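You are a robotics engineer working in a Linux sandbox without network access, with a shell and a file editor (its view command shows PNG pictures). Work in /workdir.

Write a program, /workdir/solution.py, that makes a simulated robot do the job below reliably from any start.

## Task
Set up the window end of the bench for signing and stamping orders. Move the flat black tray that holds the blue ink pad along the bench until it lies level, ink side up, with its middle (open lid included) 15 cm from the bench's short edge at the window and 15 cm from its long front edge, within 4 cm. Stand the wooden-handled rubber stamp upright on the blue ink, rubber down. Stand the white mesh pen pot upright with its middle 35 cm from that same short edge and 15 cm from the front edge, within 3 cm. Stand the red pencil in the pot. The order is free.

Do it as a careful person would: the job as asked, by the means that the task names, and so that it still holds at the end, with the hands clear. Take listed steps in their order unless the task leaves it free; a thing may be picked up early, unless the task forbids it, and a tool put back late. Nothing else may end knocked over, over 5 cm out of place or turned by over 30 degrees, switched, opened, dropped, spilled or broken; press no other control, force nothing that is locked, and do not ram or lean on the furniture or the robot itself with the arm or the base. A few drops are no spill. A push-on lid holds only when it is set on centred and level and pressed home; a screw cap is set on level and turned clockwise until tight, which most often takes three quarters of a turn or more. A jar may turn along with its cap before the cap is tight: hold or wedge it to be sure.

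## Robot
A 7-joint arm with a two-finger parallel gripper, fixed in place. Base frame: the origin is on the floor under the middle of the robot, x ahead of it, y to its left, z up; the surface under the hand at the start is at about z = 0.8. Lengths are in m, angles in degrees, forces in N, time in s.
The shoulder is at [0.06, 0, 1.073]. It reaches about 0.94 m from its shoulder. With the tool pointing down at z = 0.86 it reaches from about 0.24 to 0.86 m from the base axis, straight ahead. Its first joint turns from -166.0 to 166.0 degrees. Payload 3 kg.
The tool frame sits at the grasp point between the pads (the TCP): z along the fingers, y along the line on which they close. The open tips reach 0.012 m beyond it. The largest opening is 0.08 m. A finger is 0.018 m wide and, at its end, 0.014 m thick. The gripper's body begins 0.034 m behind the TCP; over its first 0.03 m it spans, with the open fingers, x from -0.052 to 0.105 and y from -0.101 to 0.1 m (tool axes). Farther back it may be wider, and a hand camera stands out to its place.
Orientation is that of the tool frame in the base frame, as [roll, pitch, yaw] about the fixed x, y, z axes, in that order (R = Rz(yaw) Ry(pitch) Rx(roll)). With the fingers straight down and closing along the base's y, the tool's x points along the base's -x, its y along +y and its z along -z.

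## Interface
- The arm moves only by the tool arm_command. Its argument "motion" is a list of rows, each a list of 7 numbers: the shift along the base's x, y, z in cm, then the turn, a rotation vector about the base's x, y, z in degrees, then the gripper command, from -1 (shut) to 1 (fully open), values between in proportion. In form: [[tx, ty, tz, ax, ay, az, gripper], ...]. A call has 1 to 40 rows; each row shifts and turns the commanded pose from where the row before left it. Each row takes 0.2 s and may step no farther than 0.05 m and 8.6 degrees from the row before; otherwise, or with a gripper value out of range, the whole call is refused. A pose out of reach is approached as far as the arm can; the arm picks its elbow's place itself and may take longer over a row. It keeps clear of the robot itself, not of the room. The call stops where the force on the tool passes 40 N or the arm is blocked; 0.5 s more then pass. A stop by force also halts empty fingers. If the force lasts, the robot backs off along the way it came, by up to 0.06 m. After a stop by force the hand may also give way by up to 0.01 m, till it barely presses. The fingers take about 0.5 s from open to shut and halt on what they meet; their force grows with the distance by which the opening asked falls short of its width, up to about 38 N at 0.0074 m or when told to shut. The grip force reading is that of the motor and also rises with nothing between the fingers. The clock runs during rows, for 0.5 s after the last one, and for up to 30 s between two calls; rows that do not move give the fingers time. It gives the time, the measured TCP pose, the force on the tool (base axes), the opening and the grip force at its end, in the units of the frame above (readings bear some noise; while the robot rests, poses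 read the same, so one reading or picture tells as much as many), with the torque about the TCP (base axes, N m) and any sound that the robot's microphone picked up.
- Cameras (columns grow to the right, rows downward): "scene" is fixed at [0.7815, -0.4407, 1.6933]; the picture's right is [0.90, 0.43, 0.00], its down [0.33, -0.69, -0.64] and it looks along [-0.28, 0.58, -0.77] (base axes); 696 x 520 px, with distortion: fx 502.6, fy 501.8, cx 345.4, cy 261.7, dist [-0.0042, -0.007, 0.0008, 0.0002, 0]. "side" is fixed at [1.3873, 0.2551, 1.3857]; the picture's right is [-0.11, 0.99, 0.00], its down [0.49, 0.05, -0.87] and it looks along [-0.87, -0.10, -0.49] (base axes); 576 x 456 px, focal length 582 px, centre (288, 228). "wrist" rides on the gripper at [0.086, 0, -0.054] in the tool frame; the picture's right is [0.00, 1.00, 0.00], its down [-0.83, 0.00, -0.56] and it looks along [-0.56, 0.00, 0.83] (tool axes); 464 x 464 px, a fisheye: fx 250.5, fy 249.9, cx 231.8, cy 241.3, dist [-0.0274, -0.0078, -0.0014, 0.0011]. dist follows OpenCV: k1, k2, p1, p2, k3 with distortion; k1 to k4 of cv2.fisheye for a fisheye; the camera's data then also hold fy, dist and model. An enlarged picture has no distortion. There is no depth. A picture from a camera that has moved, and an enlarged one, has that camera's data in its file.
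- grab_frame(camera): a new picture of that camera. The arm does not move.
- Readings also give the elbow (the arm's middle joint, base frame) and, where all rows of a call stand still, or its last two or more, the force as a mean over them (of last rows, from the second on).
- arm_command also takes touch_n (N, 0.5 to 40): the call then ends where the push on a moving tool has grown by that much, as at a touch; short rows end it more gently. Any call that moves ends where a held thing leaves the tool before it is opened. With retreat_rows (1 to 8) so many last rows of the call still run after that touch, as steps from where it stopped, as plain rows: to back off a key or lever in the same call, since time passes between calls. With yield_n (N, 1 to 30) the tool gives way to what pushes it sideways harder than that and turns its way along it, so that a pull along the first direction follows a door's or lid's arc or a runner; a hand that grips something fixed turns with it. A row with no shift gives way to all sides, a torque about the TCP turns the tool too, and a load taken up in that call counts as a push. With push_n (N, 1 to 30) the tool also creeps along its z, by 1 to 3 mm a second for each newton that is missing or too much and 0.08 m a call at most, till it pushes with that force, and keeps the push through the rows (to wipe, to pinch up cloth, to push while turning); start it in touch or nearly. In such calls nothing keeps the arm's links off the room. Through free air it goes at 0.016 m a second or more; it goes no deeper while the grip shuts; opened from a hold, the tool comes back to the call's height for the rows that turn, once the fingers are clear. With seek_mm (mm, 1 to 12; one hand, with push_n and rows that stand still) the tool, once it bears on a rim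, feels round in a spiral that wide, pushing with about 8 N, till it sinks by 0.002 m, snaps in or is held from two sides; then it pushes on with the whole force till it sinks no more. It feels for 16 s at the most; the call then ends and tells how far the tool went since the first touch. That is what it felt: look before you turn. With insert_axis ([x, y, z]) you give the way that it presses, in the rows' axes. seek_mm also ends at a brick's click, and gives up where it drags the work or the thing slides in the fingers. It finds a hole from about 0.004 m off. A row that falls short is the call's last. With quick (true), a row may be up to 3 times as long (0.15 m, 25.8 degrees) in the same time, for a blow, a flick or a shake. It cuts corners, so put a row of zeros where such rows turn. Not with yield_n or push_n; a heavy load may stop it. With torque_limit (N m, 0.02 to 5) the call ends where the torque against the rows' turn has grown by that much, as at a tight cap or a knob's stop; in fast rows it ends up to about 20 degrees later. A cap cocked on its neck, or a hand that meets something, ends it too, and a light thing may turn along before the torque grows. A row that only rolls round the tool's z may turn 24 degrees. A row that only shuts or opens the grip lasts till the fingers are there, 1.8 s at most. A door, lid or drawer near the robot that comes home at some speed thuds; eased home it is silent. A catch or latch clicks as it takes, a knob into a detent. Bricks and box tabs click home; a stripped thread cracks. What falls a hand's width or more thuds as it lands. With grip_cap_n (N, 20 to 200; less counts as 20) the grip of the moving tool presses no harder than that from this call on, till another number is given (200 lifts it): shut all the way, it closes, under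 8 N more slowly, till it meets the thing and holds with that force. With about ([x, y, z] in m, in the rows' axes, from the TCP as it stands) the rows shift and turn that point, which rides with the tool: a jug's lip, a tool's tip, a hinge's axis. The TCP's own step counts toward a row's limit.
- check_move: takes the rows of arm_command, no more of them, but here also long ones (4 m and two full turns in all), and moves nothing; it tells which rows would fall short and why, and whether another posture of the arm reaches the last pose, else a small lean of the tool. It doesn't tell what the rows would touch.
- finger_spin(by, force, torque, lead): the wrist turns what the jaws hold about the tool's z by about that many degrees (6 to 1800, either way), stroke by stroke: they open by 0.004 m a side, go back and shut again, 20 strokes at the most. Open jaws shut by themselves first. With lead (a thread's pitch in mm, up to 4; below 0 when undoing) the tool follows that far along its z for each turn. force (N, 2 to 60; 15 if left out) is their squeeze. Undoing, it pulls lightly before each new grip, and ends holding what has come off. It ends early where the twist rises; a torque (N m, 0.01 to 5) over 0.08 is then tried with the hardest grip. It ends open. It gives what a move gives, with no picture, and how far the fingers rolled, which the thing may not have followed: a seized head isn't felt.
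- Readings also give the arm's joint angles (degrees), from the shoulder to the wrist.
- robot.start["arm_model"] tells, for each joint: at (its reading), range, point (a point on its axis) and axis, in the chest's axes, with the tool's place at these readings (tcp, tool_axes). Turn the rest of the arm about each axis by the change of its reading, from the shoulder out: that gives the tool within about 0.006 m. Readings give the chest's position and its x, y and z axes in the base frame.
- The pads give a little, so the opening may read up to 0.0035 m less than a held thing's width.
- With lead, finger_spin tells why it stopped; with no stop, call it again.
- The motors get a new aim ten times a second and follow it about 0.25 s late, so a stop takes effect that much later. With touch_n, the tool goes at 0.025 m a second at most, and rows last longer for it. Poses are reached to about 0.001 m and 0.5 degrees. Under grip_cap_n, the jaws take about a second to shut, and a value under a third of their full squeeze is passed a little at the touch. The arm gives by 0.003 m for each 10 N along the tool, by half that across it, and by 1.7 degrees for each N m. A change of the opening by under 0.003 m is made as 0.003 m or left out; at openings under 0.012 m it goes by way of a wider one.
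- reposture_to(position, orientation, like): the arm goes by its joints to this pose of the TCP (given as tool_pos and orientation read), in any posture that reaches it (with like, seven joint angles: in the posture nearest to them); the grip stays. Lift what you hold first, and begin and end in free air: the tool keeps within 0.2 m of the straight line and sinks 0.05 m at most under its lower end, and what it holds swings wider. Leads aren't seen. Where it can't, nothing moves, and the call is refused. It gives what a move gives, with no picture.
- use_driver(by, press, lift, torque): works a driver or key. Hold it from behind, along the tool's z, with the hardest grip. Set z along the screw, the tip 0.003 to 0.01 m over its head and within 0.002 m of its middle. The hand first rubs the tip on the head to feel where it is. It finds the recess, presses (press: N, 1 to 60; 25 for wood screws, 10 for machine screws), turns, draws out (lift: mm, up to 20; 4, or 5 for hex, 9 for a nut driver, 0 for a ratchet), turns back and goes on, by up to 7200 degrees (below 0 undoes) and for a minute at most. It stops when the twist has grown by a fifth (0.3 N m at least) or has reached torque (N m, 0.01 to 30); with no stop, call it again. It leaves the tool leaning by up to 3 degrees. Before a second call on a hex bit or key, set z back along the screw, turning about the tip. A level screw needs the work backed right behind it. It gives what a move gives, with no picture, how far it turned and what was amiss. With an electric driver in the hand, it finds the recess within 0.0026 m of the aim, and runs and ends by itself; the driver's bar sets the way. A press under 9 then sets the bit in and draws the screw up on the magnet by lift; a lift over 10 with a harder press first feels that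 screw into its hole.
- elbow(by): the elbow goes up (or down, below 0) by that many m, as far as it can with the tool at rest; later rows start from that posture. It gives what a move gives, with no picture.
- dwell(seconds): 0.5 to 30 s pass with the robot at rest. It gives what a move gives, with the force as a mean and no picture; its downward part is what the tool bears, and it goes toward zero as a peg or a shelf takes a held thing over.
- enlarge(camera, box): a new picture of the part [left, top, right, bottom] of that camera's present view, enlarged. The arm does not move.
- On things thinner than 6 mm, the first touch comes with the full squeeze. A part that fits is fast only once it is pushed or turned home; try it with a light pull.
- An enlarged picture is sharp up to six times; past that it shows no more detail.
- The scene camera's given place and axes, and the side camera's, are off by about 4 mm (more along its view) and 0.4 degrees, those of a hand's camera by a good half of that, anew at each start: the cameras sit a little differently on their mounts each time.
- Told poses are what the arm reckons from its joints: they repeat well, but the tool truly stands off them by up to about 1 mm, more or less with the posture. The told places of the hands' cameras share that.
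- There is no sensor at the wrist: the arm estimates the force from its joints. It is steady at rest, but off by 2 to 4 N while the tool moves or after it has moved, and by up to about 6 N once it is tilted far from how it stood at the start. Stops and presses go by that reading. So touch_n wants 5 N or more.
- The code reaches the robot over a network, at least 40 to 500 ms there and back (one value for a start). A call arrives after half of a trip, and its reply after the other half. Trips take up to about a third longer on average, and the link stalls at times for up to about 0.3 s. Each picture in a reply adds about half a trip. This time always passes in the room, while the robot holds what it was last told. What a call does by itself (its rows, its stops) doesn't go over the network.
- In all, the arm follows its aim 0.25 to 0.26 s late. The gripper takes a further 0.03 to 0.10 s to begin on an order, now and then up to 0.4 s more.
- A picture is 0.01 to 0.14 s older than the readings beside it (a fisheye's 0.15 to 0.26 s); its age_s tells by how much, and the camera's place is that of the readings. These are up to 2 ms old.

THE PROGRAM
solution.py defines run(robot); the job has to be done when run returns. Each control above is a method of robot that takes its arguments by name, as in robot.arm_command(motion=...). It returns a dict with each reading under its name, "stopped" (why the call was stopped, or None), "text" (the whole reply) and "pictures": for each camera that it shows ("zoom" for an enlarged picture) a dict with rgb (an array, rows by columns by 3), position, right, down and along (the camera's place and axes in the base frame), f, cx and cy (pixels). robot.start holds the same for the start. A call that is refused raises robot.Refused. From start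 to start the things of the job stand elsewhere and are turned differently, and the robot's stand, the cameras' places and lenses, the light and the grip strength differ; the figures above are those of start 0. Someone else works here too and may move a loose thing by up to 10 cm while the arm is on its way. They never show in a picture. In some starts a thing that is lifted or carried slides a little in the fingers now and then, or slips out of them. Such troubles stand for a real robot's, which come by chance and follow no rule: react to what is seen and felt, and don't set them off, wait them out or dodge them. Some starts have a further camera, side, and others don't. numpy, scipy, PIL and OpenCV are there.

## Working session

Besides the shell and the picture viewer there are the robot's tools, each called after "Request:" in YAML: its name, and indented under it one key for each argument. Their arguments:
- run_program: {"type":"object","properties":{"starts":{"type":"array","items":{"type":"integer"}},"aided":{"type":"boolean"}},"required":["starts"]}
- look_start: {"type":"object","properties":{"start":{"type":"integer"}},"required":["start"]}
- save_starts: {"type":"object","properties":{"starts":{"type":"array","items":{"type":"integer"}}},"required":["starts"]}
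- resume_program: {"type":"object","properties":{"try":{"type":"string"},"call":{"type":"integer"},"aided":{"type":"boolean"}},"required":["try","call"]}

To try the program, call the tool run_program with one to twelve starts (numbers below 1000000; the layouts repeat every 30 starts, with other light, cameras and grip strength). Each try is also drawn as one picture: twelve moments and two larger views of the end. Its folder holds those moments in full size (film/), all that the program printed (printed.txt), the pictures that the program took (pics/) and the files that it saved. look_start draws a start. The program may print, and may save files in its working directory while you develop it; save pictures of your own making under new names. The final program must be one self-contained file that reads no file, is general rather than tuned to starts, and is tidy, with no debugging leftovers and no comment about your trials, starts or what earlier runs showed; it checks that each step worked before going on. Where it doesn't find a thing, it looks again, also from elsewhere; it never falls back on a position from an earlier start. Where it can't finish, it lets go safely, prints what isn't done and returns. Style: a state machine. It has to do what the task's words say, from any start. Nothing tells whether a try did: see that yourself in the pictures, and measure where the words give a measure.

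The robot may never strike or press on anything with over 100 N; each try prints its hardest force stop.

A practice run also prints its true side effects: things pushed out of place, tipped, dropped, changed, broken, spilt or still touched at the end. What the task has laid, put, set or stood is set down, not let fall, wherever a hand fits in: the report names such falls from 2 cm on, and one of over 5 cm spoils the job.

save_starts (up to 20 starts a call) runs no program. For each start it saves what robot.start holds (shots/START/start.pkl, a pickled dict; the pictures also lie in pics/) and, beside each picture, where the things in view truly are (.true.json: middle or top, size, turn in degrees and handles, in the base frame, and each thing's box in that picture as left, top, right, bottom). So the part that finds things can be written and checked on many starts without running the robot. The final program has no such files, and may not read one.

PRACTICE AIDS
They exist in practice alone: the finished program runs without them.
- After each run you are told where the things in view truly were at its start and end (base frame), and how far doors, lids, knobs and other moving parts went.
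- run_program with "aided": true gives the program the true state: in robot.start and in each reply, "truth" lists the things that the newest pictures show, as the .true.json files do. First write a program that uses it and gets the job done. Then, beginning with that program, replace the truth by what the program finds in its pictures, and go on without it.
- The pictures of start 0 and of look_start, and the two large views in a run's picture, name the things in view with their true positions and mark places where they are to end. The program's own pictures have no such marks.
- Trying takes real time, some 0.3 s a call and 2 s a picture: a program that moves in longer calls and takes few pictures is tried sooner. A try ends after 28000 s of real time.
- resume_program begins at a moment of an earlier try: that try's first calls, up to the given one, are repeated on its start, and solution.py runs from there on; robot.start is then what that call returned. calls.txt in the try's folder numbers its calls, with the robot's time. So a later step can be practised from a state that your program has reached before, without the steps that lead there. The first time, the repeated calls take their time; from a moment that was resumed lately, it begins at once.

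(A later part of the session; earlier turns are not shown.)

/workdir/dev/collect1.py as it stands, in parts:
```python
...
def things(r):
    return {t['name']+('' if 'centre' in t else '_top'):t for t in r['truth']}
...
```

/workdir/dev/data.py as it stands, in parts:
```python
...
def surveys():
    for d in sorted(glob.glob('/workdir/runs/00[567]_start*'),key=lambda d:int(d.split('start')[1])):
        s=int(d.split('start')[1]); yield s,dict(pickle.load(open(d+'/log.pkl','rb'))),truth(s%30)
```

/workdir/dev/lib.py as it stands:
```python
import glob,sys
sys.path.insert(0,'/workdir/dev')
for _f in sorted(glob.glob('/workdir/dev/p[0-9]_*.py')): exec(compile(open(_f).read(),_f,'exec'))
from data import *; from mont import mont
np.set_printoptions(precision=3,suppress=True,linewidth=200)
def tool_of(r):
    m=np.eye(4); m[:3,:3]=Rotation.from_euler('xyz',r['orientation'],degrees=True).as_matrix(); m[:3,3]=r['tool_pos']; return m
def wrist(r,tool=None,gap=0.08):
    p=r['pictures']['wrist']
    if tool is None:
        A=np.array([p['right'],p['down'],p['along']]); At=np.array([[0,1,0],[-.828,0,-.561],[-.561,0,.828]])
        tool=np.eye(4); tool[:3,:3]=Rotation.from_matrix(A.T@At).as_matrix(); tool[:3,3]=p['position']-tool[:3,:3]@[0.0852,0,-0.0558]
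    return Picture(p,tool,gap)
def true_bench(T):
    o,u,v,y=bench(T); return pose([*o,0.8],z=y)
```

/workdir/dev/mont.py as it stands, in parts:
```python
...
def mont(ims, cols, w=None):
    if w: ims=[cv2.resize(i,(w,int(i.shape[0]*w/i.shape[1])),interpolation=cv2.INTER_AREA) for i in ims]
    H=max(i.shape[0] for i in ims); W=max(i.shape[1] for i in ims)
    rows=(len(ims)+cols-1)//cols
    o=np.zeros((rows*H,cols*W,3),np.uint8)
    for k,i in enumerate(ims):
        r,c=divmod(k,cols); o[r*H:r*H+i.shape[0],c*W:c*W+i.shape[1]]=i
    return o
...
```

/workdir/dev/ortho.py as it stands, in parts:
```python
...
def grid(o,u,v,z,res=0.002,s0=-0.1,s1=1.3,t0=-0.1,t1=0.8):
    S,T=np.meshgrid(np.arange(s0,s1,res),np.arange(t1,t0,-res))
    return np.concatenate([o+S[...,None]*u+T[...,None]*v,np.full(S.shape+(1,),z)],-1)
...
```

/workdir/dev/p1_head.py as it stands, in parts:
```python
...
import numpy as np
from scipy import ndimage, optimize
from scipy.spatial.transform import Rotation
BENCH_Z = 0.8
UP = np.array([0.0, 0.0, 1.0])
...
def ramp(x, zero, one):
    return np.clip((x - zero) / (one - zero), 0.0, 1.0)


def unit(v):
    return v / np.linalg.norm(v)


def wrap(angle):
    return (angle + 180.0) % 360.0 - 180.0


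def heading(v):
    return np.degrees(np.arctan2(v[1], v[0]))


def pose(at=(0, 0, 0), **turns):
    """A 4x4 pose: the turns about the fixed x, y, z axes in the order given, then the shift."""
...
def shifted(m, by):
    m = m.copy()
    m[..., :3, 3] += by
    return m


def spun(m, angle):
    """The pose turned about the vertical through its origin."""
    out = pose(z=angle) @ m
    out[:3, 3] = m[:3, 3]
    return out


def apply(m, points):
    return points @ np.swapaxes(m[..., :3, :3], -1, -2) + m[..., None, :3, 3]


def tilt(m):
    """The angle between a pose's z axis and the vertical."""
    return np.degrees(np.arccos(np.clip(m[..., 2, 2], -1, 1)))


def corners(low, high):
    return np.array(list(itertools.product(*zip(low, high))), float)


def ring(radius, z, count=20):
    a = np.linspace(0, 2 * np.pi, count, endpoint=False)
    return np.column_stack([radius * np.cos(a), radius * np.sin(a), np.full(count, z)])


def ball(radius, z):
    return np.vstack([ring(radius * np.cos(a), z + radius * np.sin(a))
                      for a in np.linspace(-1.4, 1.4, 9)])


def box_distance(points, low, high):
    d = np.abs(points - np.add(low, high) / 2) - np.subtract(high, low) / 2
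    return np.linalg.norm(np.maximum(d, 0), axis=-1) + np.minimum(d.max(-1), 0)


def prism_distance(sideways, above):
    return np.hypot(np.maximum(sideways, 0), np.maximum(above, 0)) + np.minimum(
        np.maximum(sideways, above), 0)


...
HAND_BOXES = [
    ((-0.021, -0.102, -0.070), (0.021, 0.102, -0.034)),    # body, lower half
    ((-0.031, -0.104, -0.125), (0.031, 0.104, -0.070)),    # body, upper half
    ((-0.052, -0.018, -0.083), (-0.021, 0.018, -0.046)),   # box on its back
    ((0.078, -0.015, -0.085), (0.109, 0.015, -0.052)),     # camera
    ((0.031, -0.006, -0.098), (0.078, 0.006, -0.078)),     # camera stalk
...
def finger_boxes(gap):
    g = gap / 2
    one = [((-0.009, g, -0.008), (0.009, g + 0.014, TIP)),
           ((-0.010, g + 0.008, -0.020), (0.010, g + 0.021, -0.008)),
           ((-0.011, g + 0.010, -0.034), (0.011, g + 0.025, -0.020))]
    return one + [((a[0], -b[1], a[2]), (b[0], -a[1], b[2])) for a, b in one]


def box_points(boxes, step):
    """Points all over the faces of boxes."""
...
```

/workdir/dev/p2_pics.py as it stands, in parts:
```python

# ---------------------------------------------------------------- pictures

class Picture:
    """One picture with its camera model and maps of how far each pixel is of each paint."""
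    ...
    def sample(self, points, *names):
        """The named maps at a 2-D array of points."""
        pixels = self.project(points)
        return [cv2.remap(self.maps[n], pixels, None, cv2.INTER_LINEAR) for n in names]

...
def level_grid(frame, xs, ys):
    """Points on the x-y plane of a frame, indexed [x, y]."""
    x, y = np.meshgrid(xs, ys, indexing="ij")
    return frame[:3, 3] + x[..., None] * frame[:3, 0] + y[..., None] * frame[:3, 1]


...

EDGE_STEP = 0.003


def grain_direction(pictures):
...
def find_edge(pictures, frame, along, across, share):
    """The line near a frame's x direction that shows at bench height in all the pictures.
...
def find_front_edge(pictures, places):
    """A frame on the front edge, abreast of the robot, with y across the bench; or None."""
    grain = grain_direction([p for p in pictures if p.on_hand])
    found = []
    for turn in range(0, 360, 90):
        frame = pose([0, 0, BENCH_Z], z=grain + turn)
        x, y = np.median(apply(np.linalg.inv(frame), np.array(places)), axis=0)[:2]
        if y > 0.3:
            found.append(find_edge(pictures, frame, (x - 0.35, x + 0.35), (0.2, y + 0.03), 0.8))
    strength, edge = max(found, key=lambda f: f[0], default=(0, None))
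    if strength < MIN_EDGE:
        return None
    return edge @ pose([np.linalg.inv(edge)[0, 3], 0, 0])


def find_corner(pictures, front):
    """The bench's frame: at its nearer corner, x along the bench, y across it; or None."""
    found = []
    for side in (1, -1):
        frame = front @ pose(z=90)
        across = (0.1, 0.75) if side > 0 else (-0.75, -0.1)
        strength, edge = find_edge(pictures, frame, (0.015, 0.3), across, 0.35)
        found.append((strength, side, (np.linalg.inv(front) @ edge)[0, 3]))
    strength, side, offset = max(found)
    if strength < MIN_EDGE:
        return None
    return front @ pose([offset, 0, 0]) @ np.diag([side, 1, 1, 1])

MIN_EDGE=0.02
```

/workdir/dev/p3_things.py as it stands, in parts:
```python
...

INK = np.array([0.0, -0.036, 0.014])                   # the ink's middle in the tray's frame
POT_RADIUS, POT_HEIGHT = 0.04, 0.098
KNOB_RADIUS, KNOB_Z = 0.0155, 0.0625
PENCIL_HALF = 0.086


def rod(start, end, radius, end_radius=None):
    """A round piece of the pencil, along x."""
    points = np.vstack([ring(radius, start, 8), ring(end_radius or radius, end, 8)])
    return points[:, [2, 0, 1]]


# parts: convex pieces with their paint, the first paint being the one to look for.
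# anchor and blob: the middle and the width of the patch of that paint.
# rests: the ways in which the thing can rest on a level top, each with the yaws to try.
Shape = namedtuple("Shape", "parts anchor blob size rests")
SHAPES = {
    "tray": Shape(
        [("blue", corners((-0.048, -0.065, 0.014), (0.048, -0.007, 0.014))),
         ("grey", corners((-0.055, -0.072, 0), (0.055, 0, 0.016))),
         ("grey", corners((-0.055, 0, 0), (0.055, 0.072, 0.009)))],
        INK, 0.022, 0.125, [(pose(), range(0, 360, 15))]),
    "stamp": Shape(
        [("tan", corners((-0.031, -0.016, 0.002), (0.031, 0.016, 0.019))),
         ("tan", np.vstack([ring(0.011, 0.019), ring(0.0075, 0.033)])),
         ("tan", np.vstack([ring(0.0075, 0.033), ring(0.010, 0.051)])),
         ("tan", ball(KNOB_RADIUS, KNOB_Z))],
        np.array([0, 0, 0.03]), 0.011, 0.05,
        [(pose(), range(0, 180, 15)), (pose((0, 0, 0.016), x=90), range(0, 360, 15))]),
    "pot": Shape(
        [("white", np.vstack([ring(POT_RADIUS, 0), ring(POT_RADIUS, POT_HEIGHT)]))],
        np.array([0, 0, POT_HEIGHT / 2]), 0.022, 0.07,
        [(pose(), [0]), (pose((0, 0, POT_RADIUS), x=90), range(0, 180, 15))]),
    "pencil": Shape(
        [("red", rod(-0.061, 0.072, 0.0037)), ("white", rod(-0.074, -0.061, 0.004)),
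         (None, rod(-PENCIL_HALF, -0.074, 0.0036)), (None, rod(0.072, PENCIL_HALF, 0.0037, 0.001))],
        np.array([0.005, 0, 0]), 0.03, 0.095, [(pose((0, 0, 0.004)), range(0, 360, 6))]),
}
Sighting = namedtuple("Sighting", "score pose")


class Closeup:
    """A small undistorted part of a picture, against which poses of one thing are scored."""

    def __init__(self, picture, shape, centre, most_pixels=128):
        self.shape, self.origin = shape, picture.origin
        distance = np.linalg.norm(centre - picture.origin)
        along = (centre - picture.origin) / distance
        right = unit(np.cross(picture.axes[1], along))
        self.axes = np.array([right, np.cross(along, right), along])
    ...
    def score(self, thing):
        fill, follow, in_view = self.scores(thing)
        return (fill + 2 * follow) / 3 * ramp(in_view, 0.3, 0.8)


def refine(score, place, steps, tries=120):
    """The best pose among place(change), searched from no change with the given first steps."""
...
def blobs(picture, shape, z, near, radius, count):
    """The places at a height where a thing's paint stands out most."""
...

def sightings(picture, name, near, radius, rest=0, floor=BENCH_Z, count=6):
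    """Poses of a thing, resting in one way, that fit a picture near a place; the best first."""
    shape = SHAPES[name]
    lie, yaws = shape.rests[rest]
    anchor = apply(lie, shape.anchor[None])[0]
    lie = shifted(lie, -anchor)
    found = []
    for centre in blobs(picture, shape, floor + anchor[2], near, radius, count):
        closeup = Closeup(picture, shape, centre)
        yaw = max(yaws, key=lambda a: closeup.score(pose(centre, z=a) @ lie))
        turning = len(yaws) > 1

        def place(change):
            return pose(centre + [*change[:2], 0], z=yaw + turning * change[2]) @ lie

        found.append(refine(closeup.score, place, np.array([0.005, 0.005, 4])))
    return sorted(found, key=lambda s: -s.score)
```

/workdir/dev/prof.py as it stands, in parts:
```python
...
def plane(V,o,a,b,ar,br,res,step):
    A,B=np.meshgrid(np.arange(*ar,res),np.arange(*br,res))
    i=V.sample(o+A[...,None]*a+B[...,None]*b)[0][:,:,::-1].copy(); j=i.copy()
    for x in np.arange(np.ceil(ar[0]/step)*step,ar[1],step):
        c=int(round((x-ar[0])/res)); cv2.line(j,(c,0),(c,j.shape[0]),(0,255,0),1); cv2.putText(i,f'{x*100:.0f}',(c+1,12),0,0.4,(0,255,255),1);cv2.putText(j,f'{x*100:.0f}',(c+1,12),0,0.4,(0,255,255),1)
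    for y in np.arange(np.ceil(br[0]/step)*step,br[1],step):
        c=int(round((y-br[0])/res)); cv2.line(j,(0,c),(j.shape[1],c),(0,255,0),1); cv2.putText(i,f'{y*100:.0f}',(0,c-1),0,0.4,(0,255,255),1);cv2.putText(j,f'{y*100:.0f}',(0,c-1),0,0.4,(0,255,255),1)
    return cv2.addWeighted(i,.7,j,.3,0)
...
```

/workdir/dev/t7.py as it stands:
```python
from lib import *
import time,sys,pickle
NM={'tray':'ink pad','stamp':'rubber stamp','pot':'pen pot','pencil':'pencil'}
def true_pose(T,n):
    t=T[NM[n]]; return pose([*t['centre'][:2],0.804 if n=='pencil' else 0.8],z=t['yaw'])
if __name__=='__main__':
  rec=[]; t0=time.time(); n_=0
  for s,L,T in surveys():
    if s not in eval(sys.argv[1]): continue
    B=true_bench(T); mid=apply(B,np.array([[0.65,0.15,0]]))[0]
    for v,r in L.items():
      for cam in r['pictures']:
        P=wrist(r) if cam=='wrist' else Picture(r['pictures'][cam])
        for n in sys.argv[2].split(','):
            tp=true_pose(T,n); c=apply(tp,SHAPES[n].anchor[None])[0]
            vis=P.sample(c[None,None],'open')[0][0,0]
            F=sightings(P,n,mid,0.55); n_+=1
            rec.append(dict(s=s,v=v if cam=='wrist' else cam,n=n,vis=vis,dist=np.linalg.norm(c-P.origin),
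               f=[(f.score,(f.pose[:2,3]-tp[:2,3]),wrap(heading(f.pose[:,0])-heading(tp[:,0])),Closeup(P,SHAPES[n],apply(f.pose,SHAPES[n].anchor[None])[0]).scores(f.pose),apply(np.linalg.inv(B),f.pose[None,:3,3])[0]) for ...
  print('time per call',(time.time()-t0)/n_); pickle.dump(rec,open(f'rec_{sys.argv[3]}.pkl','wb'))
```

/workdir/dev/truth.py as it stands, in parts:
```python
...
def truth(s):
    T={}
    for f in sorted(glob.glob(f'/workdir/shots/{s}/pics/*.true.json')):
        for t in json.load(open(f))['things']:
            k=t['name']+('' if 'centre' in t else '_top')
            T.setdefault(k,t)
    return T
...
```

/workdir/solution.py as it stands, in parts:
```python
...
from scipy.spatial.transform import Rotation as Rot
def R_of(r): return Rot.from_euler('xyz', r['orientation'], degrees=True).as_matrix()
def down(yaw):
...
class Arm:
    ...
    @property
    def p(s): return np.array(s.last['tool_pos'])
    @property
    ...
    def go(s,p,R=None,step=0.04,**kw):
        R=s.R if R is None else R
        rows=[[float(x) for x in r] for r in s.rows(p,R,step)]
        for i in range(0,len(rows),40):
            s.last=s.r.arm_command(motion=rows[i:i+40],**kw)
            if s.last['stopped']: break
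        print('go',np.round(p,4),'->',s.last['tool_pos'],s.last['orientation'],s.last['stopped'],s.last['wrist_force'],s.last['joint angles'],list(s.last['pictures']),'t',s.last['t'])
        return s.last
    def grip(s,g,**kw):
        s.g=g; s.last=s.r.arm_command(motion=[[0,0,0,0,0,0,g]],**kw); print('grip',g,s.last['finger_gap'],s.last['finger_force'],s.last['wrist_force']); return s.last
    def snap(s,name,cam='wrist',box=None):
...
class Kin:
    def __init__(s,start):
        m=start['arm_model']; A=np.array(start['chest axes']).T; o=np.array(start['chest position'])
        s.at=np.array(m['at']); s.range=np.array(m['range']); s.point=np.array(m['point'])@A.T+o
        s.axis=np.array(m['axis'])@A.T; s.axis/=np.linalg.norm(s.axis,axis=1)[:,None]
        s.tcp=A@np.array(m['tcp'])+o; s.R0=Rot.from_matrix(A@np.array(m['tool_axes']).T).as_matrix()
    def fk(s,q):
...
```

View /workdir/dev/m1.png

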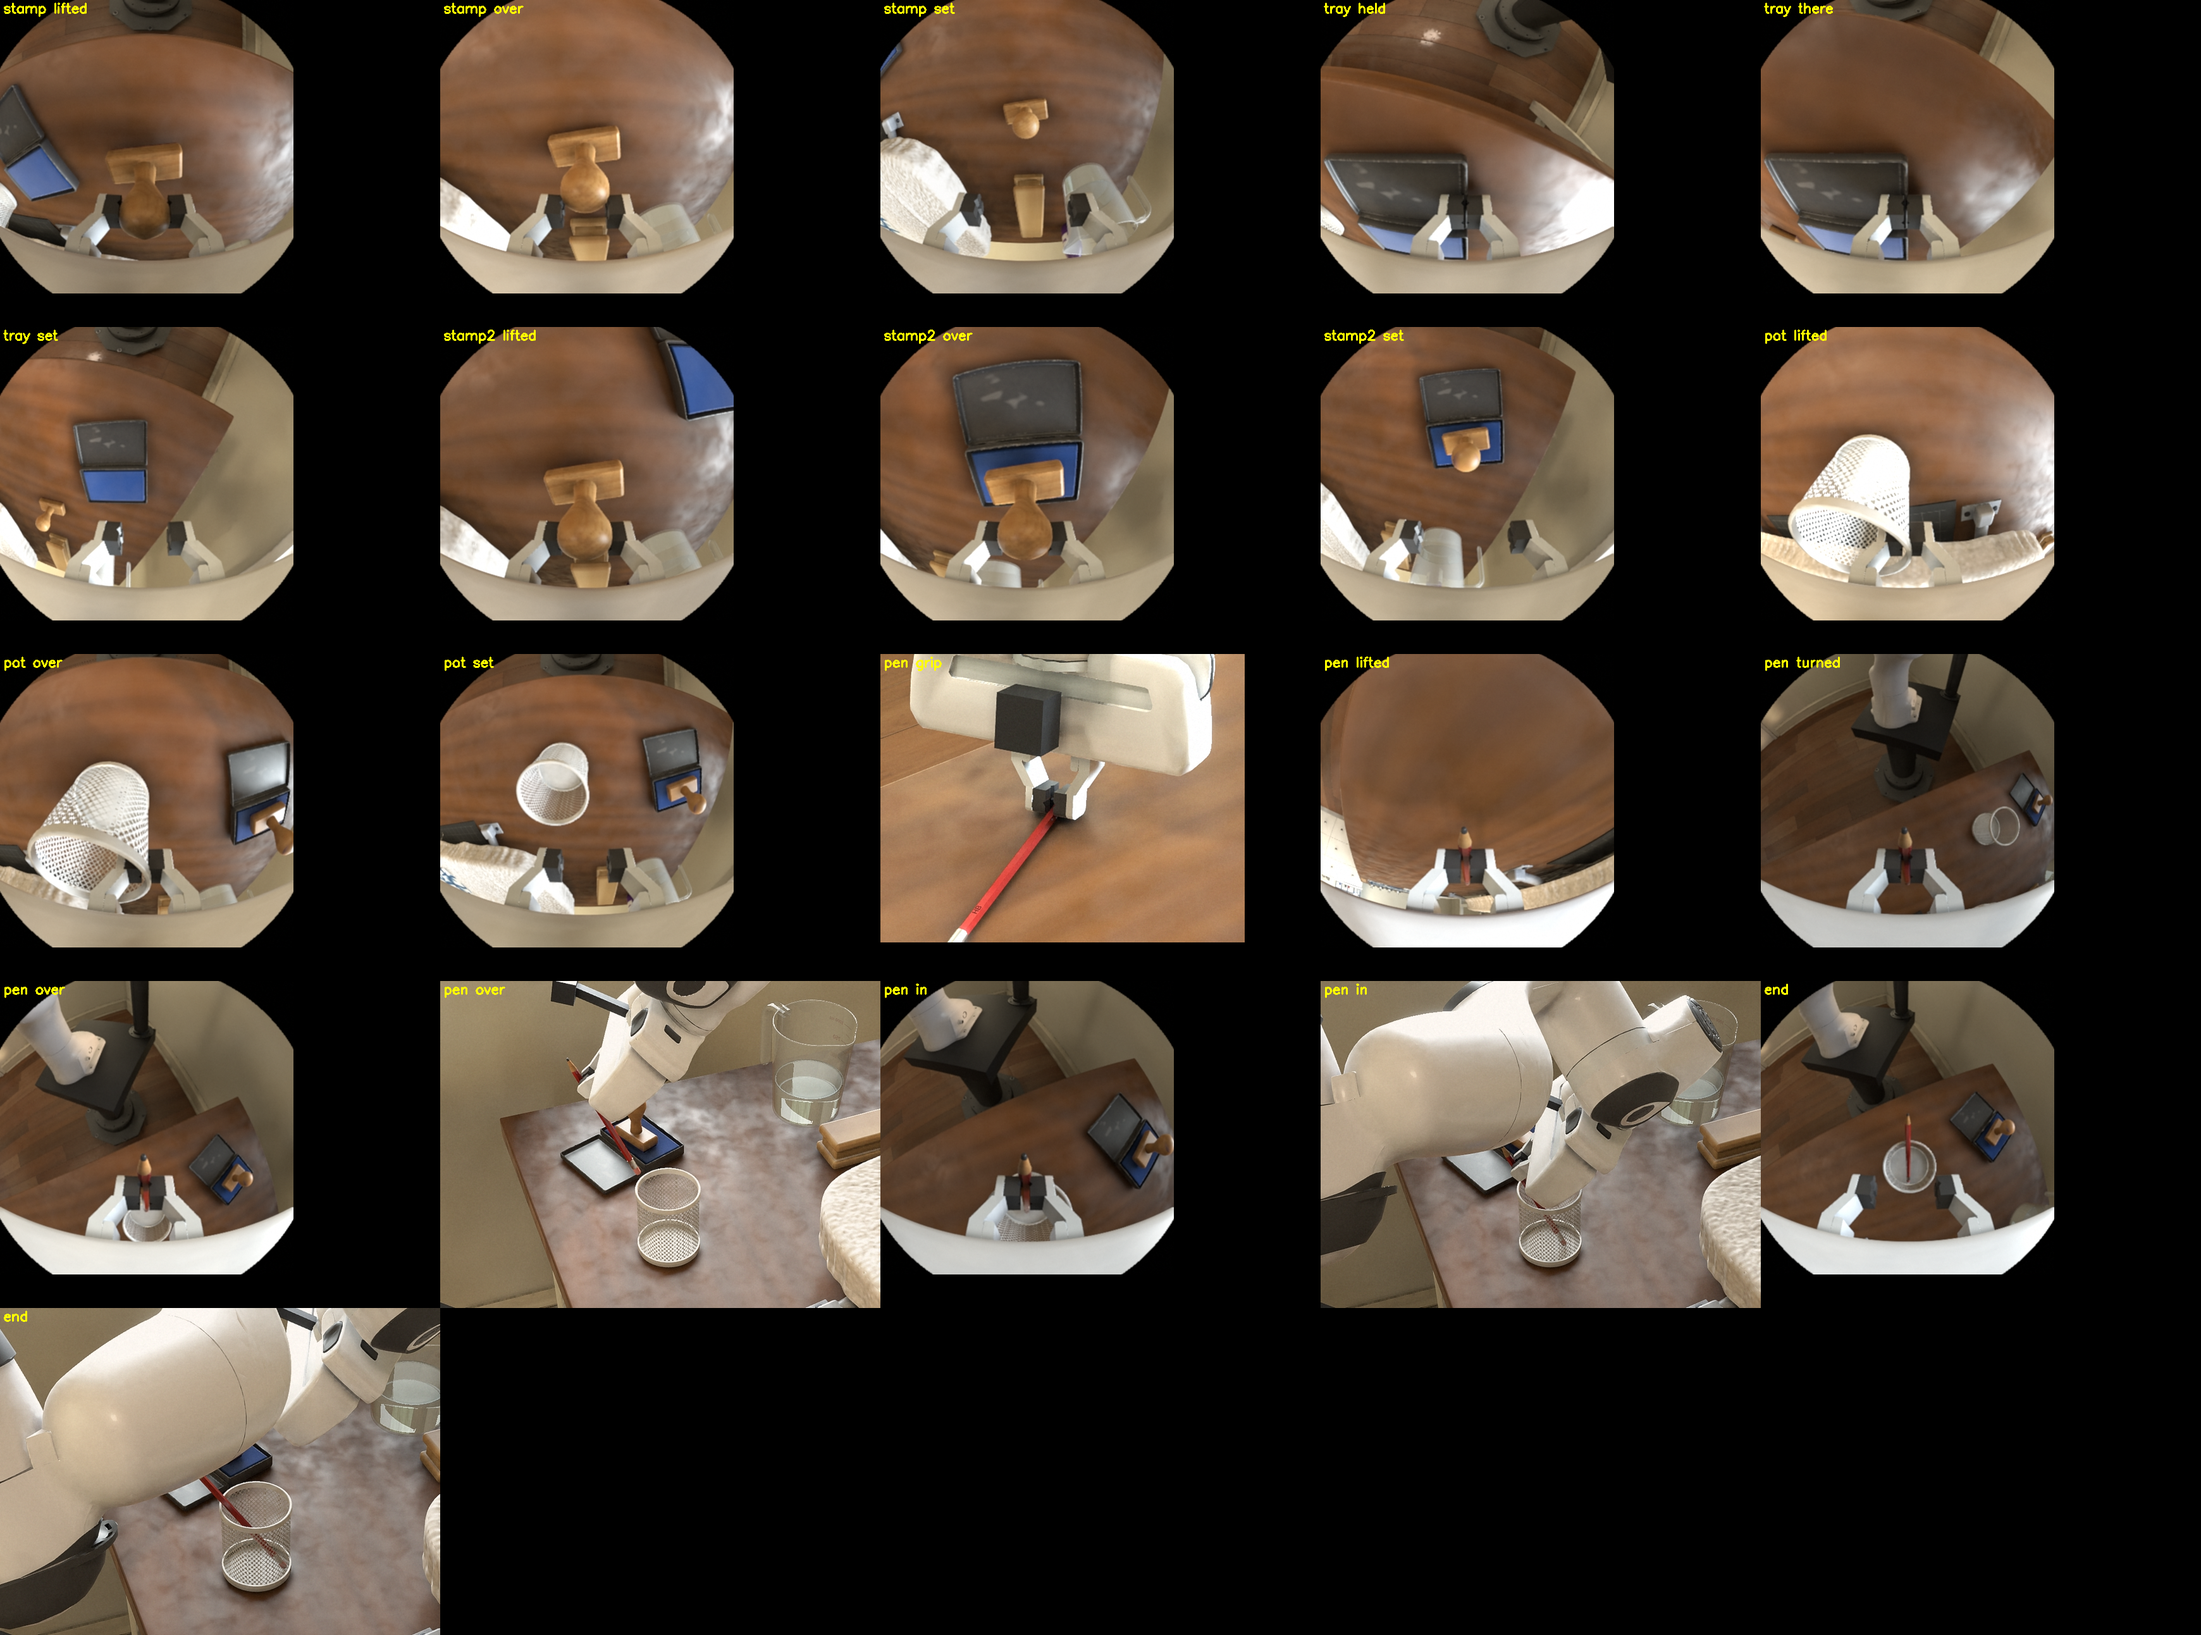

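```bash
cd /workdir/dev; python - <<'E'
s=open('p3_things.py').read()
old=s[s.index("INK = np.array"):s.index("class Closeup")]
new='''INK = np.array([0.0, -0.036, 0.014])                   # the ink's middle in the tray's frame
LID_FLOOR = 0.004
TRAY_BASE = (-0.055, -0.072, 0), (0.055, 0, 0.016)
TRAY_LID = (-0.055, 0, 0), (0.055, 0.072, 0.009)
STAMP_BLOCK = (-0.031, -0.016, 0), (0.031, 0.016, 0.019)
KNOB_RADIUS, KNOB_Z = 0.016, 0.062
POT_RADIUS, POT_HEIGHT = 0.041, 0.098
PENCIL_HALF, PENCIL_RADIUS = 0.086, 0.004


def rod(start, end, radius, end_radius=None):
    """A round piece of the pencil, along x."""
    points = np.vstack([ring(radius, start, 8), ring(end_radius or radius, end, 8)])
    return points[:, [2, 0, 1]]


# parts: convex pieces with their paint, the first paint being the one to look for.
# anchor, blob, size: the middle, the width and the reach of the patch of that paint.
# rests: the ways in which the thing can rest on a level top, each with the yaws to try.
# boxes: the room that it takes.
Shape = namedtuple("Shape", "parts anchor blob size rests boxes")
SHAPES = {
    "tray": Shape(
        [("blue", corners((-0.048, -0.065, INK[2]), (0.048, -0.007, INK[2]))),
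         ("grey", corners(*TRAY_BASE)), ("grey", corners(*TRAY_LID))],
        INK, 0.022, 0.125, [(pose(), range(0, 360, 15))], [TRAY_BASE, TRAY_LID]),
    "stamp": Shape(
        [("tan", corners((-0.030, -0.014, 0.004), (0.030, 0.014, 0.018))),
         ("tan", np.vstack([ring(0.011, 0.018), ring(0.0075, 0.033)])),
         ("tan", np.vstack([ring(0.0075, 0.033), ring(0.012, 0.051)])),
         ("tan", ball(KNOB_RADIUS, KNOB_Z))],
        np.array([0, 0, 0.03]), 0.011, 0.05,
        [(pose(), range(0, 180, 15)), (pose((0, 0, KNOB_RADIUS), x=90), range(0, 360, 15))],
        [STAMP_BLOCK, ((-0.014, -0.014, 0), (0.014, 0.014, KNOB_Z + KNOB_RADIUS))]),
    "pot": Shape(
        [("white", np.vstack([ring(POT_RADIUS, 0, 32), ring(POT_RADIUS, POT_HEIGHT, 32)]))],
        np.array([0, 0, POT_HEIGHT / 2]), 0.022, 0.07, [(pose(), [0])],
        [((-x, -y, 0), (x, y, POT_HEIGHT)) for x, y in ring(POT_RADIUS, 0, 16)[1:4, :2]]),
    "pencil": Shape(
        [("red", rod(-0.063, 0.073, 0.0037)), ("white", rod(-0.075, -0.063, 0.0032)),
         (None, rod(-PENCIL_HALF, -0.075, 0.003)), (None, rod(0.073, PENCIL_HALF, 0.0037, 0.001))],
        np.array([0.005, 0, 0]), 0.03, 0.095,
        [(pose((0, 0, PENCIL_RADIUS)), range(0, 360, 6))],
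        [((-PENCIL_HALF, -0.004, -0.004), (PENCIL_HALF, 0.004, 0.004))]),
}
Sighting = namedtuple("Sighting", "score pose")
SURE = 0.6                                             # the score from which a fit is believed


def anchor_of(name, thing):
    return apply(thing, SHAPES[name].anchor[None])[0]


def moved(name, before, after):
    """How far a thing has gone between two poses; a turn that it doesn't show counts as none."""
    a, b = [apply(p, box_points(SHAPES[name].boxes, 0.01)) for p in (before, after)]
    if name == "pot":
        return np.linalg.norm(a.mean(0) - b.mean(0)) + POT_HEIGHT / 2 * np.linalg.norm(
            before[:3, 2] - after[:3, 2])
    return spatial.cKDTree(a).query(b)[0].max() if name != "tray" else np.linalg.norm(
        a - b, axis=1).max()


def over_ink_half(tray, point):
    return box_distance(apply(np.linalg.inv(tray), point[None])[0] * [1, 1, 0], *TRAY_BASE) <= 0


'''
s=s.replace(old,new)
s=s[:s.index("def sightings(")]+'''def settle(closeup, thing, turning=True):
    """The best fit near a pose, moving it only in the level plane."""
    def place(change):
        return shifted(spun(thing, turning * change[2]), [*change[:2], 0])

    return refine(closeup.score, place, np.array([0.004, 0.004, 3]))


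def sightings(picture, name, near, radius, rests, floor=BENCH_Z, count=4):
    """The poses of a thing, resting on a floor near a place, that fit a picture best."""
    shape, found = SHAPES[name], []
    for lie, yaws in rests:
        anchor = anchor_of(name, lie)
        for centre in blobs(picture, shape, floor + anchor[2], near, radius, count):
            closeup = Closeup(picture, shape, centre)
            thing = max((pose(centre, z=yaw) @ shifted(lie, -anchor) for yaw in yaws),
                        key=closeup.score)
            found.append(settle(closeup, thing, len(yaws) > 1))
    return found


def pencil_in_pot(pot, azimuth, lean, end, foot):
    """The pencil with one end on the pot's floor, so far off its middle, leaning the other way."""
    return (pose(pot[:3, 3], z=azimuth) @ pose((foot, 0, 0.006), y=90 - lean)
            @ pose((-PENCIL_HALF, 0, 0), z=90 - 90 * end))


def sight_pencil_in_pot(picture, pot):
    closeup = Closeup(picture, SHAPES["pencil"], pot[:3, 3] + 0.075 * UP, 160)
    azimuth, end = max(itertools.product(range(0, 360, 6), (1, -1)), key=lambda c: closeup.score(
        pencil_in_pot(pot, c[0], 35, c[1], 0.033)))

    def place(change):
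        aside = pose((0, np.clip(change[3], -0.015, 0.015), 0))
        return pencil_in_pot(pot, azimuth + change[0], np.clip(35 + change[1], 5, 42), end,
                             np.clip(0.033 + change[2], -0.03, 0.04)) @ aside

    return refine(closeup.score, place, np.array([3, 3, 0.003, 0.002]))


def sight_held(picture, name, tool, thing):
    """The best fit of a held thing that may have slid or swung between the fingers."""
    closeup = Closeup(picture, SHAPES[name], anchor_of(name, thing), 200)
    if name == "tray":
        return settle(closeup, thing)
    in_hand = np.linalg.inv(tool) @ thing

    def fit(x, z, swing):
        def place(change):
            return tool @ pose((x + change[0], change[3], z + change[1]),
                               y=swing + change[2]) @ pose(z=change[4]) @ in_hand

        return refine(closeup.score, place, np.array([0.003, 0.003, 3, 0.001, 2]), 200)

    best = fit(0, 0, 0)
    if best.score < SURE + 0.1:
        starts = itertools.product((-0.012, 0, 0.012), (0, 0.008, 0.016), (-15, 0, 15))
        start = max(starts, key=lambda s: closeup.score(
            tool @ pose((s[0], 0, s[1]), y=s[2]) @ in_hand))
        best = max(best, fit(*start), key=lambda s: s.score)
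    return best
'''
open('p3_things.py','w').write(s)
s=open('p1_head.py').read()
s=s.replace("ndimage, optimize","ndimage, optimize, spatial")
open('p1_head.py','w').write(s)
E
cat > p4_bench.py <<'E'


# ---------------------------------------------------------------- free room

class Bench:
    """The bench's frame, a map of the fixed clutter on it, and the things as last seen.

    A cell of the map counts as taken until some picture has shown bare wood through it.
    """

    CELL, START = 0.005, -0.1
    LAYERS = ((0.015, 0.035), (0.11, 0.15))            # probed at a height, taken to reach another

    def __init__(self, frame):
        self.frame, self.inverse = frame, np.linalg.inv(frame)
        self.grid = level_grid(frame, np.arange(self.START, 1.5, self.CELL),
                               np.arange(self.START, 0.7, self.CELL))
        self.free = np.zeros((len(self.LAYERS), *self.grid.shape[:2]), bool)
        self.free[:, :, self.local(self.grid[0])[:, 1] < 0.02] = True
        self.things = {}
        self._gaps = None

    def at(self, along, across, height=0.0):
        return apply(self.frame, np.array([[along, across, height]]))[0]

    def local(self, points):
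        return points @ self.inverse[:3, :3].T + self.inverse[:3, 3]

    def carve(self, picture):
        for free, (height, _) in zip(self.free, self.LAYERS):
            bare, seen = picture.sample(self.grid + height * UP, "bare", "open")
            free |= cv2.morphologyEx(np.uint8(bare * seen > 0.6), cv2.MORPH_OPEN,
                                     np.ones((3, 3))) > 0
        self._gaps = None

    def note(self, name, thing):
        """Records a thing's pose; no fixed clutter can be where it stands."""
        self.things[name] = thing
        for free, (height, _) in zip(self.free, self.LAYERS):
            free |= self.distance_to(name, self.grid + min(height, 0.09) * UP) < 0.015
        self._gaps = None

    def distance_to(self, name, points):
        inverse = np.linalg.inv(self.things[name])
        points = points @ inverse[:3, :3].T + inverse[:3, 3]
        if name == "pot":
            return prism_distance(np.hypot(points[..., 0], points[..., 1]) - POT_RADIUS,
                                  np.abs(points[..., 2] - POT_HEIGHT / 2) - POT_HEIGHT / 2)
        return np.min([box_distance(points, *box) for box in SHAPES[name].boxes], axis=0)

    def room(self, points, skip=()):
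        """The distance from points to the wall, the clutter and the things not skipped."""
        if self._gaps is None:
            taken = [ndimage.binary_opening(~free, np.ones((3, 3))) for free in self.free]
            self._gaps = [self.CELL * (ndimage.distance_transform_edt(~t)
                                       - ndimage.distance_transform_edt(t)) for t in taken]
        along, across, height = np.moveaxis(self.local(points), -1, 0)
        cell = tuple(np.clip(np.round((v - self.START) / self.CELL).astype(int), 0, n - 1)
                     for v, n in zip((along, across), self.grid.shape))
        room = along.copy()
        for gaps, (_, top) in zip(self._gaps, self.LAYERS):
            room = np.minimum(room, prism_distance(gaps[cell] - self.CELL / 2, height - top))
        for name, thing in self.things.items():
            if name not in skip:
                close = np.abs(points - thing[:3, 3]).max(-1) < 0.15
                room[close] = np.minimum(room[close], self.distance_to(name, points[close]))
        return room

    def hand_room(self, tools, gap, skip=()):
        """The least room around the hand at each of several poses."""
        fingers = apply(tools, box_points(finger_boxes(gap), 0.03))
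        body = apply(tools, HAND_POINTS)
        return np.min([self.room(fingers, skip).min(-1), self.room(body, skip).min(-1),
                       body[..., 2].min(-1) - BENCH_Z + 0.005], axis=0)

    def thing_room(self, name, poses, skip=()):
        points = apply(poses, box_points(SHAPES[name].boxes, 0.02))
        return self.room(points, (name, *skip)).min(-1)
E
python - <<'E'
s=open('/workdir/dev/p1_head.py').read()
s+='''

HAND_POINTS = box_points(HAND_BOXES, 0.025)
'''
open('/workdir/dev/p1_head.py','w').write(s)
E
cat > t11.py <<'E'
from t7 import *
ims=[]; print(len(HAND_POINTS))
for s,L,T in surveys():
    b=Bench(true_bench(T))
    for v in ['v1','v2','v3','v4','v5']: b.carve(wrist(L[v]))
    for n in NM: b.note(n,true_pose(T,n))
    b.room(np.zeros((1,3))); i=np.uint8(np.dstack([b._gaps[0]<0,b._gaps[1]<0,b._gaps[1]<0])*200).transpose(1,0,2)[::-1].copy()
    for n in NM: i[(b.distance_to(n,b.grid+0.005*UP)<0).T[::-1]]=(0,0,255)
    i[159-80,::4]=(0,255,0); cv2.putText(i,str(s),(2,155),0,0.5,(0,255,255)); ims.append(i)
cv2.imwrite('m1.png',mont(ims,5))
E
python t11.py
```

```text
516
```

View /workdir/dev/m1.png

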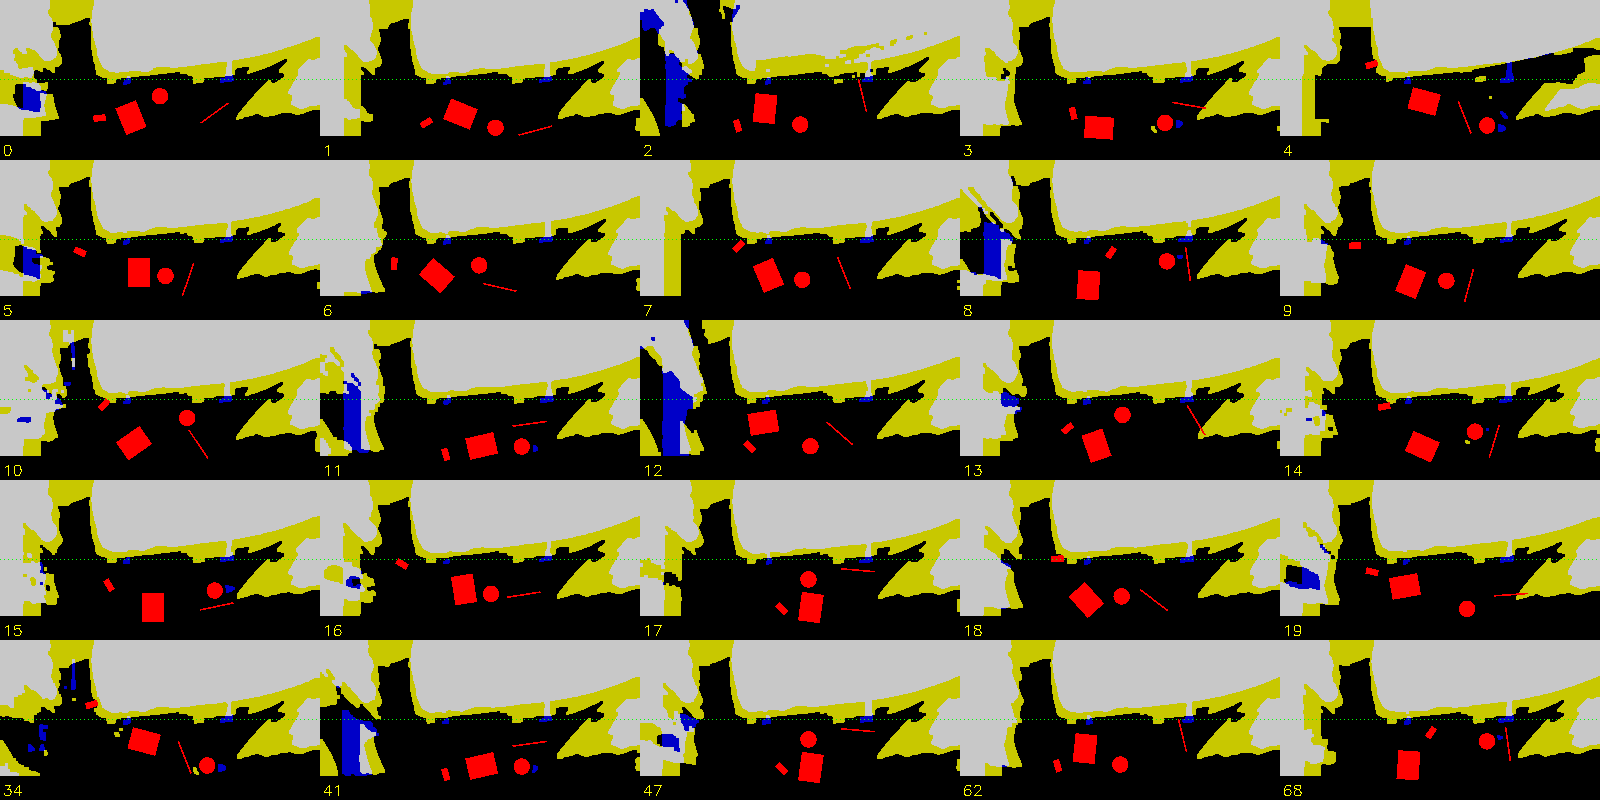

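```bash
cd /workdir/dev; cat > p5_arm.py <<'E'


# ---------------------------------------------------------------- the arm

OPEN = 0.08
TOUCH_N = 6


class Setback(Exception):
    """A step did not go as planned."""


def fingers_down(at, camera_heading):
    return pose(at, x=180, z=camera_heading)


def backed(tools, by):
    return shifted(tools, -by * tools[..., :3, 2])


def turn_between(start, end):
    """The shorter turn about the vertical that lines up the closing axes of two tool poses."""
    return wrap(heading(end[:3, 1]) - heading(start[:3, 1]))


def line(start, end, turn=None, step=0.04):
    """The poses after start on a straight way to end, which turns so far about the vertical."""
    turn = turn_between(start, end) if turn is None else turn
    shift = end[:3, 3] - start[:3, 3]
    tip = Rotation.from_matrix((pose(z=-turn) @ end)[:3, :3] @ start[:3, :3].T).as_rotvec()
    count = 1 + int(max(np.linalg.norm(shift) / step,
                        (abs(turn) + np.degrees(np.linalg.norm(tip))) / 7))
    share = np.arange(1, count + 1)[:, None] / count
    turns = Rotation.from_rotvec(share * np.radians(turn) * UP) * Rotation.from_rotvec(share * tip)
    poses = np.tile(np.eye(4), (count, 1, 1))
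    poses[:, :3, :3] = turns.as_matrix() @ start[:3, :3]
    poses[:, :3, 3] = start[:3, 3] + share * shift
    return poses


class Chain:
    """The arm's kinematics, solved with the elbow straight above the line to the wrist."""

    def __init__(self, start):
        model = start["arm_model"]
        chest, origin = np.array(start["chest axes"]), np.array(start["chest position"])
        self.zero, self.limits = np.array(model["at"]), np.array(model["range"])
        self.points = model["point"] @ chest + origin
        self.axes = np.array([unit(axis) for axis in model["axis"] @ chest])
        self.tcp = model["tcp"] @ chest + origin
        self.turned = Rotation.from_matrix((model["tool_axes"] @ chest).T).as_matrix()
        self.shoulder = self.points[0]

    def _forward(self, joints):
        turn, shift = np.tile(np.eye(3), (len(joints), 1, 1)), np.zeros((len(joints), 3))
        axes, points = [], []
        for angles, axis, point in zip((joints - self.zero).T, self.axes, self.points):
            axes.append(turn @ axis)
            points.append(turn @ point + shift)
            turn = turn @ Rotation.from_rotvec(np.outer(angles, axis), degrees=True).as_matrix()
            shift = points[-1] - turn @ point
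        return turn @ self.tcp + shift, turn @ self.turned, np.stack(axes, 1), np.stack(points, 1)

    def solve(self, tools):
        """The joint angles for poses, and by how much they miss."""
        places, turns = tools[:, :3, 3], tools[:, :3, :3]
        joints = np.tile([0.0, 20, 0, 115, 0, 45, 0], (len(tools), 1))
        joints[:, 0] = heading((places - 0.2 * turns[:, :, 2] - self.shoulder).T)
        left = np.swapaxes(self._forward(joints)[1], 1, 2) @ turns
        joints[:, 6] = heading([left[:, 0, 0] + left[:, 1, 1], left[:, 1, 0] - left[:, 0, 1]])
        for _ in range(16):
            tcp, turned, axes, points = self._forward(joints)
            askew = Rotation.from_matrix(turns @ np.swapaxes(turned, 1, 2)).as_rotvec()
            miss = np.concatenate([3 * (places - tcp), askew], 1)
            effect = np.concatenate([3 * np.cross(axes, tcp[:, None] - points), axes], 2)
            effect[:, 2] = 0
            change = effect @ np.linalg.solve(
                np.swapaxes(effect, 1, 2) @ effect + 2e-3 * np.eye(6), miss[..., None])
            joints += np.degrees(change / np.maximum(1, np.abs(change).max(1, keepdims=True) / 0.35))[..., 0]
        middle = self.limits[6].mean()
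        joints[:, 6] = middle + wrap(joints[:, 6] - middle)
        return joints, np.linalg.norm(miss, axis=1)

    def strain(self, tools):
        """How hard poses are on the arm (infinite out of reach), and their joint angles."""
        joints, miss = self.solve(tools)
        spare = np.minimum(joints - self.limits[:, 0], self.limits[:, 1] - joints)
        cost = (0.8 * ramp(spare[:, 6], 40, 8) ** 2 + 0.4 * ramp(joints[:, 5], 22, 0) ** 2
                + 0.4 * ramp(joints[:, 3], 50, 30) + 0.3 * ramp(np.abs(joints[:, 4]), 50, 100))
        return np.where((miss < 0.004) & (spare.min(1) > 6) & (joints[:, 3] > 30), cost, np.inf), joints

    @staticmethod
    def wrist_turn(start, end, from_joints, to_joints):
        """The turn between two poses that keeps the last joint within its range."""
        change = to_joints - from_joints
        short = turn_between(start, end)
        return short + 360 * np.round((change[0] - change[6] - short) / 360)


class Arm:
    """The robot's controls, in terms of tool poses."""

    def __init__(self, robot):
        self.robot, self.reading, self.chain = robot, robot.start, Chain(robot.start)
        self.grip = 1.0

    @property
    def tool(self):
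        roll, pitch, yaw = self.reading["orientation"]
        return pose(self.reading["tool_pos"], x=roll, y=pitch, z=yaw)

    @property
    def gap(self):
        return self.reading["finger_gap"]

    def _rows(self, poses):
        poses = np.concatenate([self.tool[None], poses])
        turns = Rotation.from_matrix(poses[1:, :3, :3] @ np.swapaxes(poses[:-1, :3, :3], 1, 2))
        return np.column_stack([100 * np.diff(poses[:, :3, 3], axis=0),
                                turns.as_rotvec(degrees=True), np.full(len(turns), self.grip)]).tolist()

    def follow(self, poses):
        for first in range(0, len(poses), 40):
            self.reading = self.robot.arm_command(motion=self._rows(poses[first:first + 40]))
            if self.reading["stopped"]:
                raise Setback(self.reading["stopped"])
        if np.linalg.norm(self.tool[:3, 3] - poses[-1, :3, 3]) > 0.008:
            raise Setback("the arm fell short")

    def move(self, end, turn=None, step=0.04):
        self.follow(line(self.tool, end, turn, step))

    def feel_to(self, end):
        """Goes slowly toward a pose until something is touched; gives the way that is left."""
        self.reading = self.robot.arm_command(
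            motion=self._rows(line(self.tool, end, step=0.003)[:40]), touch_n=TOUCH_N)
        return np.linalg.norm(self.tool[:3, 3] - end[:3, 3])

    def swing_to(self, end):
        """Moves through free air, turning the way that the wrist can."""
        joints = self.chain.solve(np.array([self.tool, end]))[0]
        joints[0, 6] += 360 * np.round((self.reading["joint angles"][6] - joints[0, 6]) / 360)
        self.move(end, Chain.wrist_turn(self.tool, end, *joints))

    def centre_elbow(self):
        if abs(self.reading["joint angles"][2]) > 25:
            joints = self.chain.solve(self.tool[None])[0][0]
            self.reading = self.robot.reposture_to(
                position=self.reading["tool_pos"], orientation=self.reading["orientation"],
                like=joints.tolist())

    def open_to(self, width):
        self.grip = width / 0.04 - 1
        self.reading = self.robot.arm_command(motion=[[0, 0, 0, 0, 0, 0, self.grip]])

    def picture(self, camera="wrist"):
        self.robot.dwell(seconds=0.5)
        self.reading = self.robot.grab_frame(camera=camera)
        return self.as_picture(camera)

    def as_picture(self, camera):
        data = self.reading["pictures"][camera]
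        return Picture(data, self.tool, self.gap) if camera == "wrist" else Picture(data)
E
cat > p6_plan.py <<'E'


# ---------------------------------------------------------------- grasps and routes

# opening: before the grasp and after it.  held: the gaps that show a good hold.
# lift: the height at which it is carried.  felt: whether the fingers go down to what it lies on.
Handling = namedtuple("Handling", "opening held lift felt")
HANDLING = {
    "tray": Handling(0.030, (0.0008, 0.007), 0.0, True),
    "stamp": Handling(0.055, (0.018, 0.036), 0.038, False),
    "pot": Handling(0.030, (0.0015, 0.010), 0.028, False),
    "pencil": Handling(0.028, (0.003, 0.010), 0.03, True),
}
HOVER, NEAR = 0.11, 0.05                               # how far from a grasp the hand stops to look
ROOMY, TIGHT = 0.012, -0.002                           # the room that a plan should and must have

# A goal is a pose for the thing and the way (a vector) from there to where it is let down from.
Goal = namedtuple("Goal", "pose approach cost")
Plan = namedtuple("Plan", "cost room grasp goal route")


def grasps_of(name):
    """Tool poses in a thing's frame, each with a cost."""
    if name == "tray":
        z = LID_FLOOR + TIP + 0.001
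        walls = [((x, y, z), 90) for x in (-0.054, 0.054) for y in (0.03, 0.05)]
        walls += [((x, 0.071, z), 0) for x in (-0.03, 0, 0.03)]
        return [(fingers_down(at, yaw + flip), 0.15 * (yaw == 0) + 0.1 * (flip == 0))
                for at, yaw in walls for flip in (0, 180)]
    if name == "stamp":
        return [(backed(pose((0, 0, KNOB_Z), x=180 + roll, y=pitch, z=yaw), -0.006),
                 0.05 * abs(np.sin(np.radians(yaw * 2))) + (roll / 60) ** 2)
                for yaw in range(0, 360, 15) for pitch in range(-45, 46, 15) for roll in (-20, 0, 20)]
    if name == "pot":
        return [(pose(z=yaw) @ pose((0, side * (POT_RADIUS - 0.002), POT_HEIGHT - 0.014),
                                    x=180, y=pitch), 0.0)
                for yaw in range(0, 360, 15) for side in (1, -1) for pitch in (-15, 0, 15)]
    grasps = []
    for end, back, lean in itertools.product((0, 180), (0.055, 0.045, 0.068), (-15, 0, 12, 22, 32)):
        angle = np.radians(abs(lean))
        z = TIP * np.cos(angle) + 0.009 * np.sin(angle) - PENCIL_RADIUS + 0.0005
        tool = pose(z=end) @ pose((-back, 0, z), x=180, y=-lean)
        cost = 8 * abs(back - 0.055) + abs(lean - 22) / 300
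        grasps += [(tool, cost), (tool @ pose(z=180), cost + 0.5)]
    return grasps


def crowding(room):
    return np.exp(-np.maximum(room, -0.03) / 0.009)


def hand_tilt(tools):
    return 180 - tilt(tools)


class Planner:
    """Chooses a grasp, a goal and a low route between them that leave the most room."""

    def __init__(self, bench, chain):
        self.bench, self.chain = bench, chain

    def _rate(self, name, tools, skip):
        """Cost, room and joint angles of opening the hand at poses and coming or going there."""
        cost, room = np.full(len(tools), np.inf), np.full(len(tools), -1.0)
        joints = np.zeros((len(tools), 7))
        fit = np.flatnonzero(hand_tilt(tools) < 56)
        if len(fit):
            strain, joints[fit] = self.chain.strain(tools[fit])
            strain = np.maximum(strain, self.chain.strain(backed(tools[fit], HOVER))[0])
            fit, strain = fit[np.isfinite(strain)], strain[np.isfinite(strain)]
        if len(fit):
            room[fit] = np.min([self.bench.hand_room(backed(tools[fit], by), HANDLING[name].opening,
                                                     skip) for by in (0, NEAR)], axis=0)
            cost[fit] = strain + crowding(room[fit]) + (hand_tilt(tools[fit]) / 90) ** 2
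        return cost, room, joints

    def pick(self, name, goals, skip=()):
        """The best plan for taking a thing from where it rests to one of the goals, or None."""
        thing, (grasps, costs) = self.bench.things[name], map(np.array, zip(*grasps_of(name)))
        cost, room, joints = self._rate(name, thing @ grasps, (name, *skip))
        cost += costs
        best = [i for i in np.argsort(cost)[:max(24, 300 // len(goals))] if np.isfinite(cost[i])]
        return self._onward(name, thing, goals, skip,
                            [(grasps[i], cost[i], room[i], joints[i]) for i in best])

    def carry(self, name, tool, grasp, goals):
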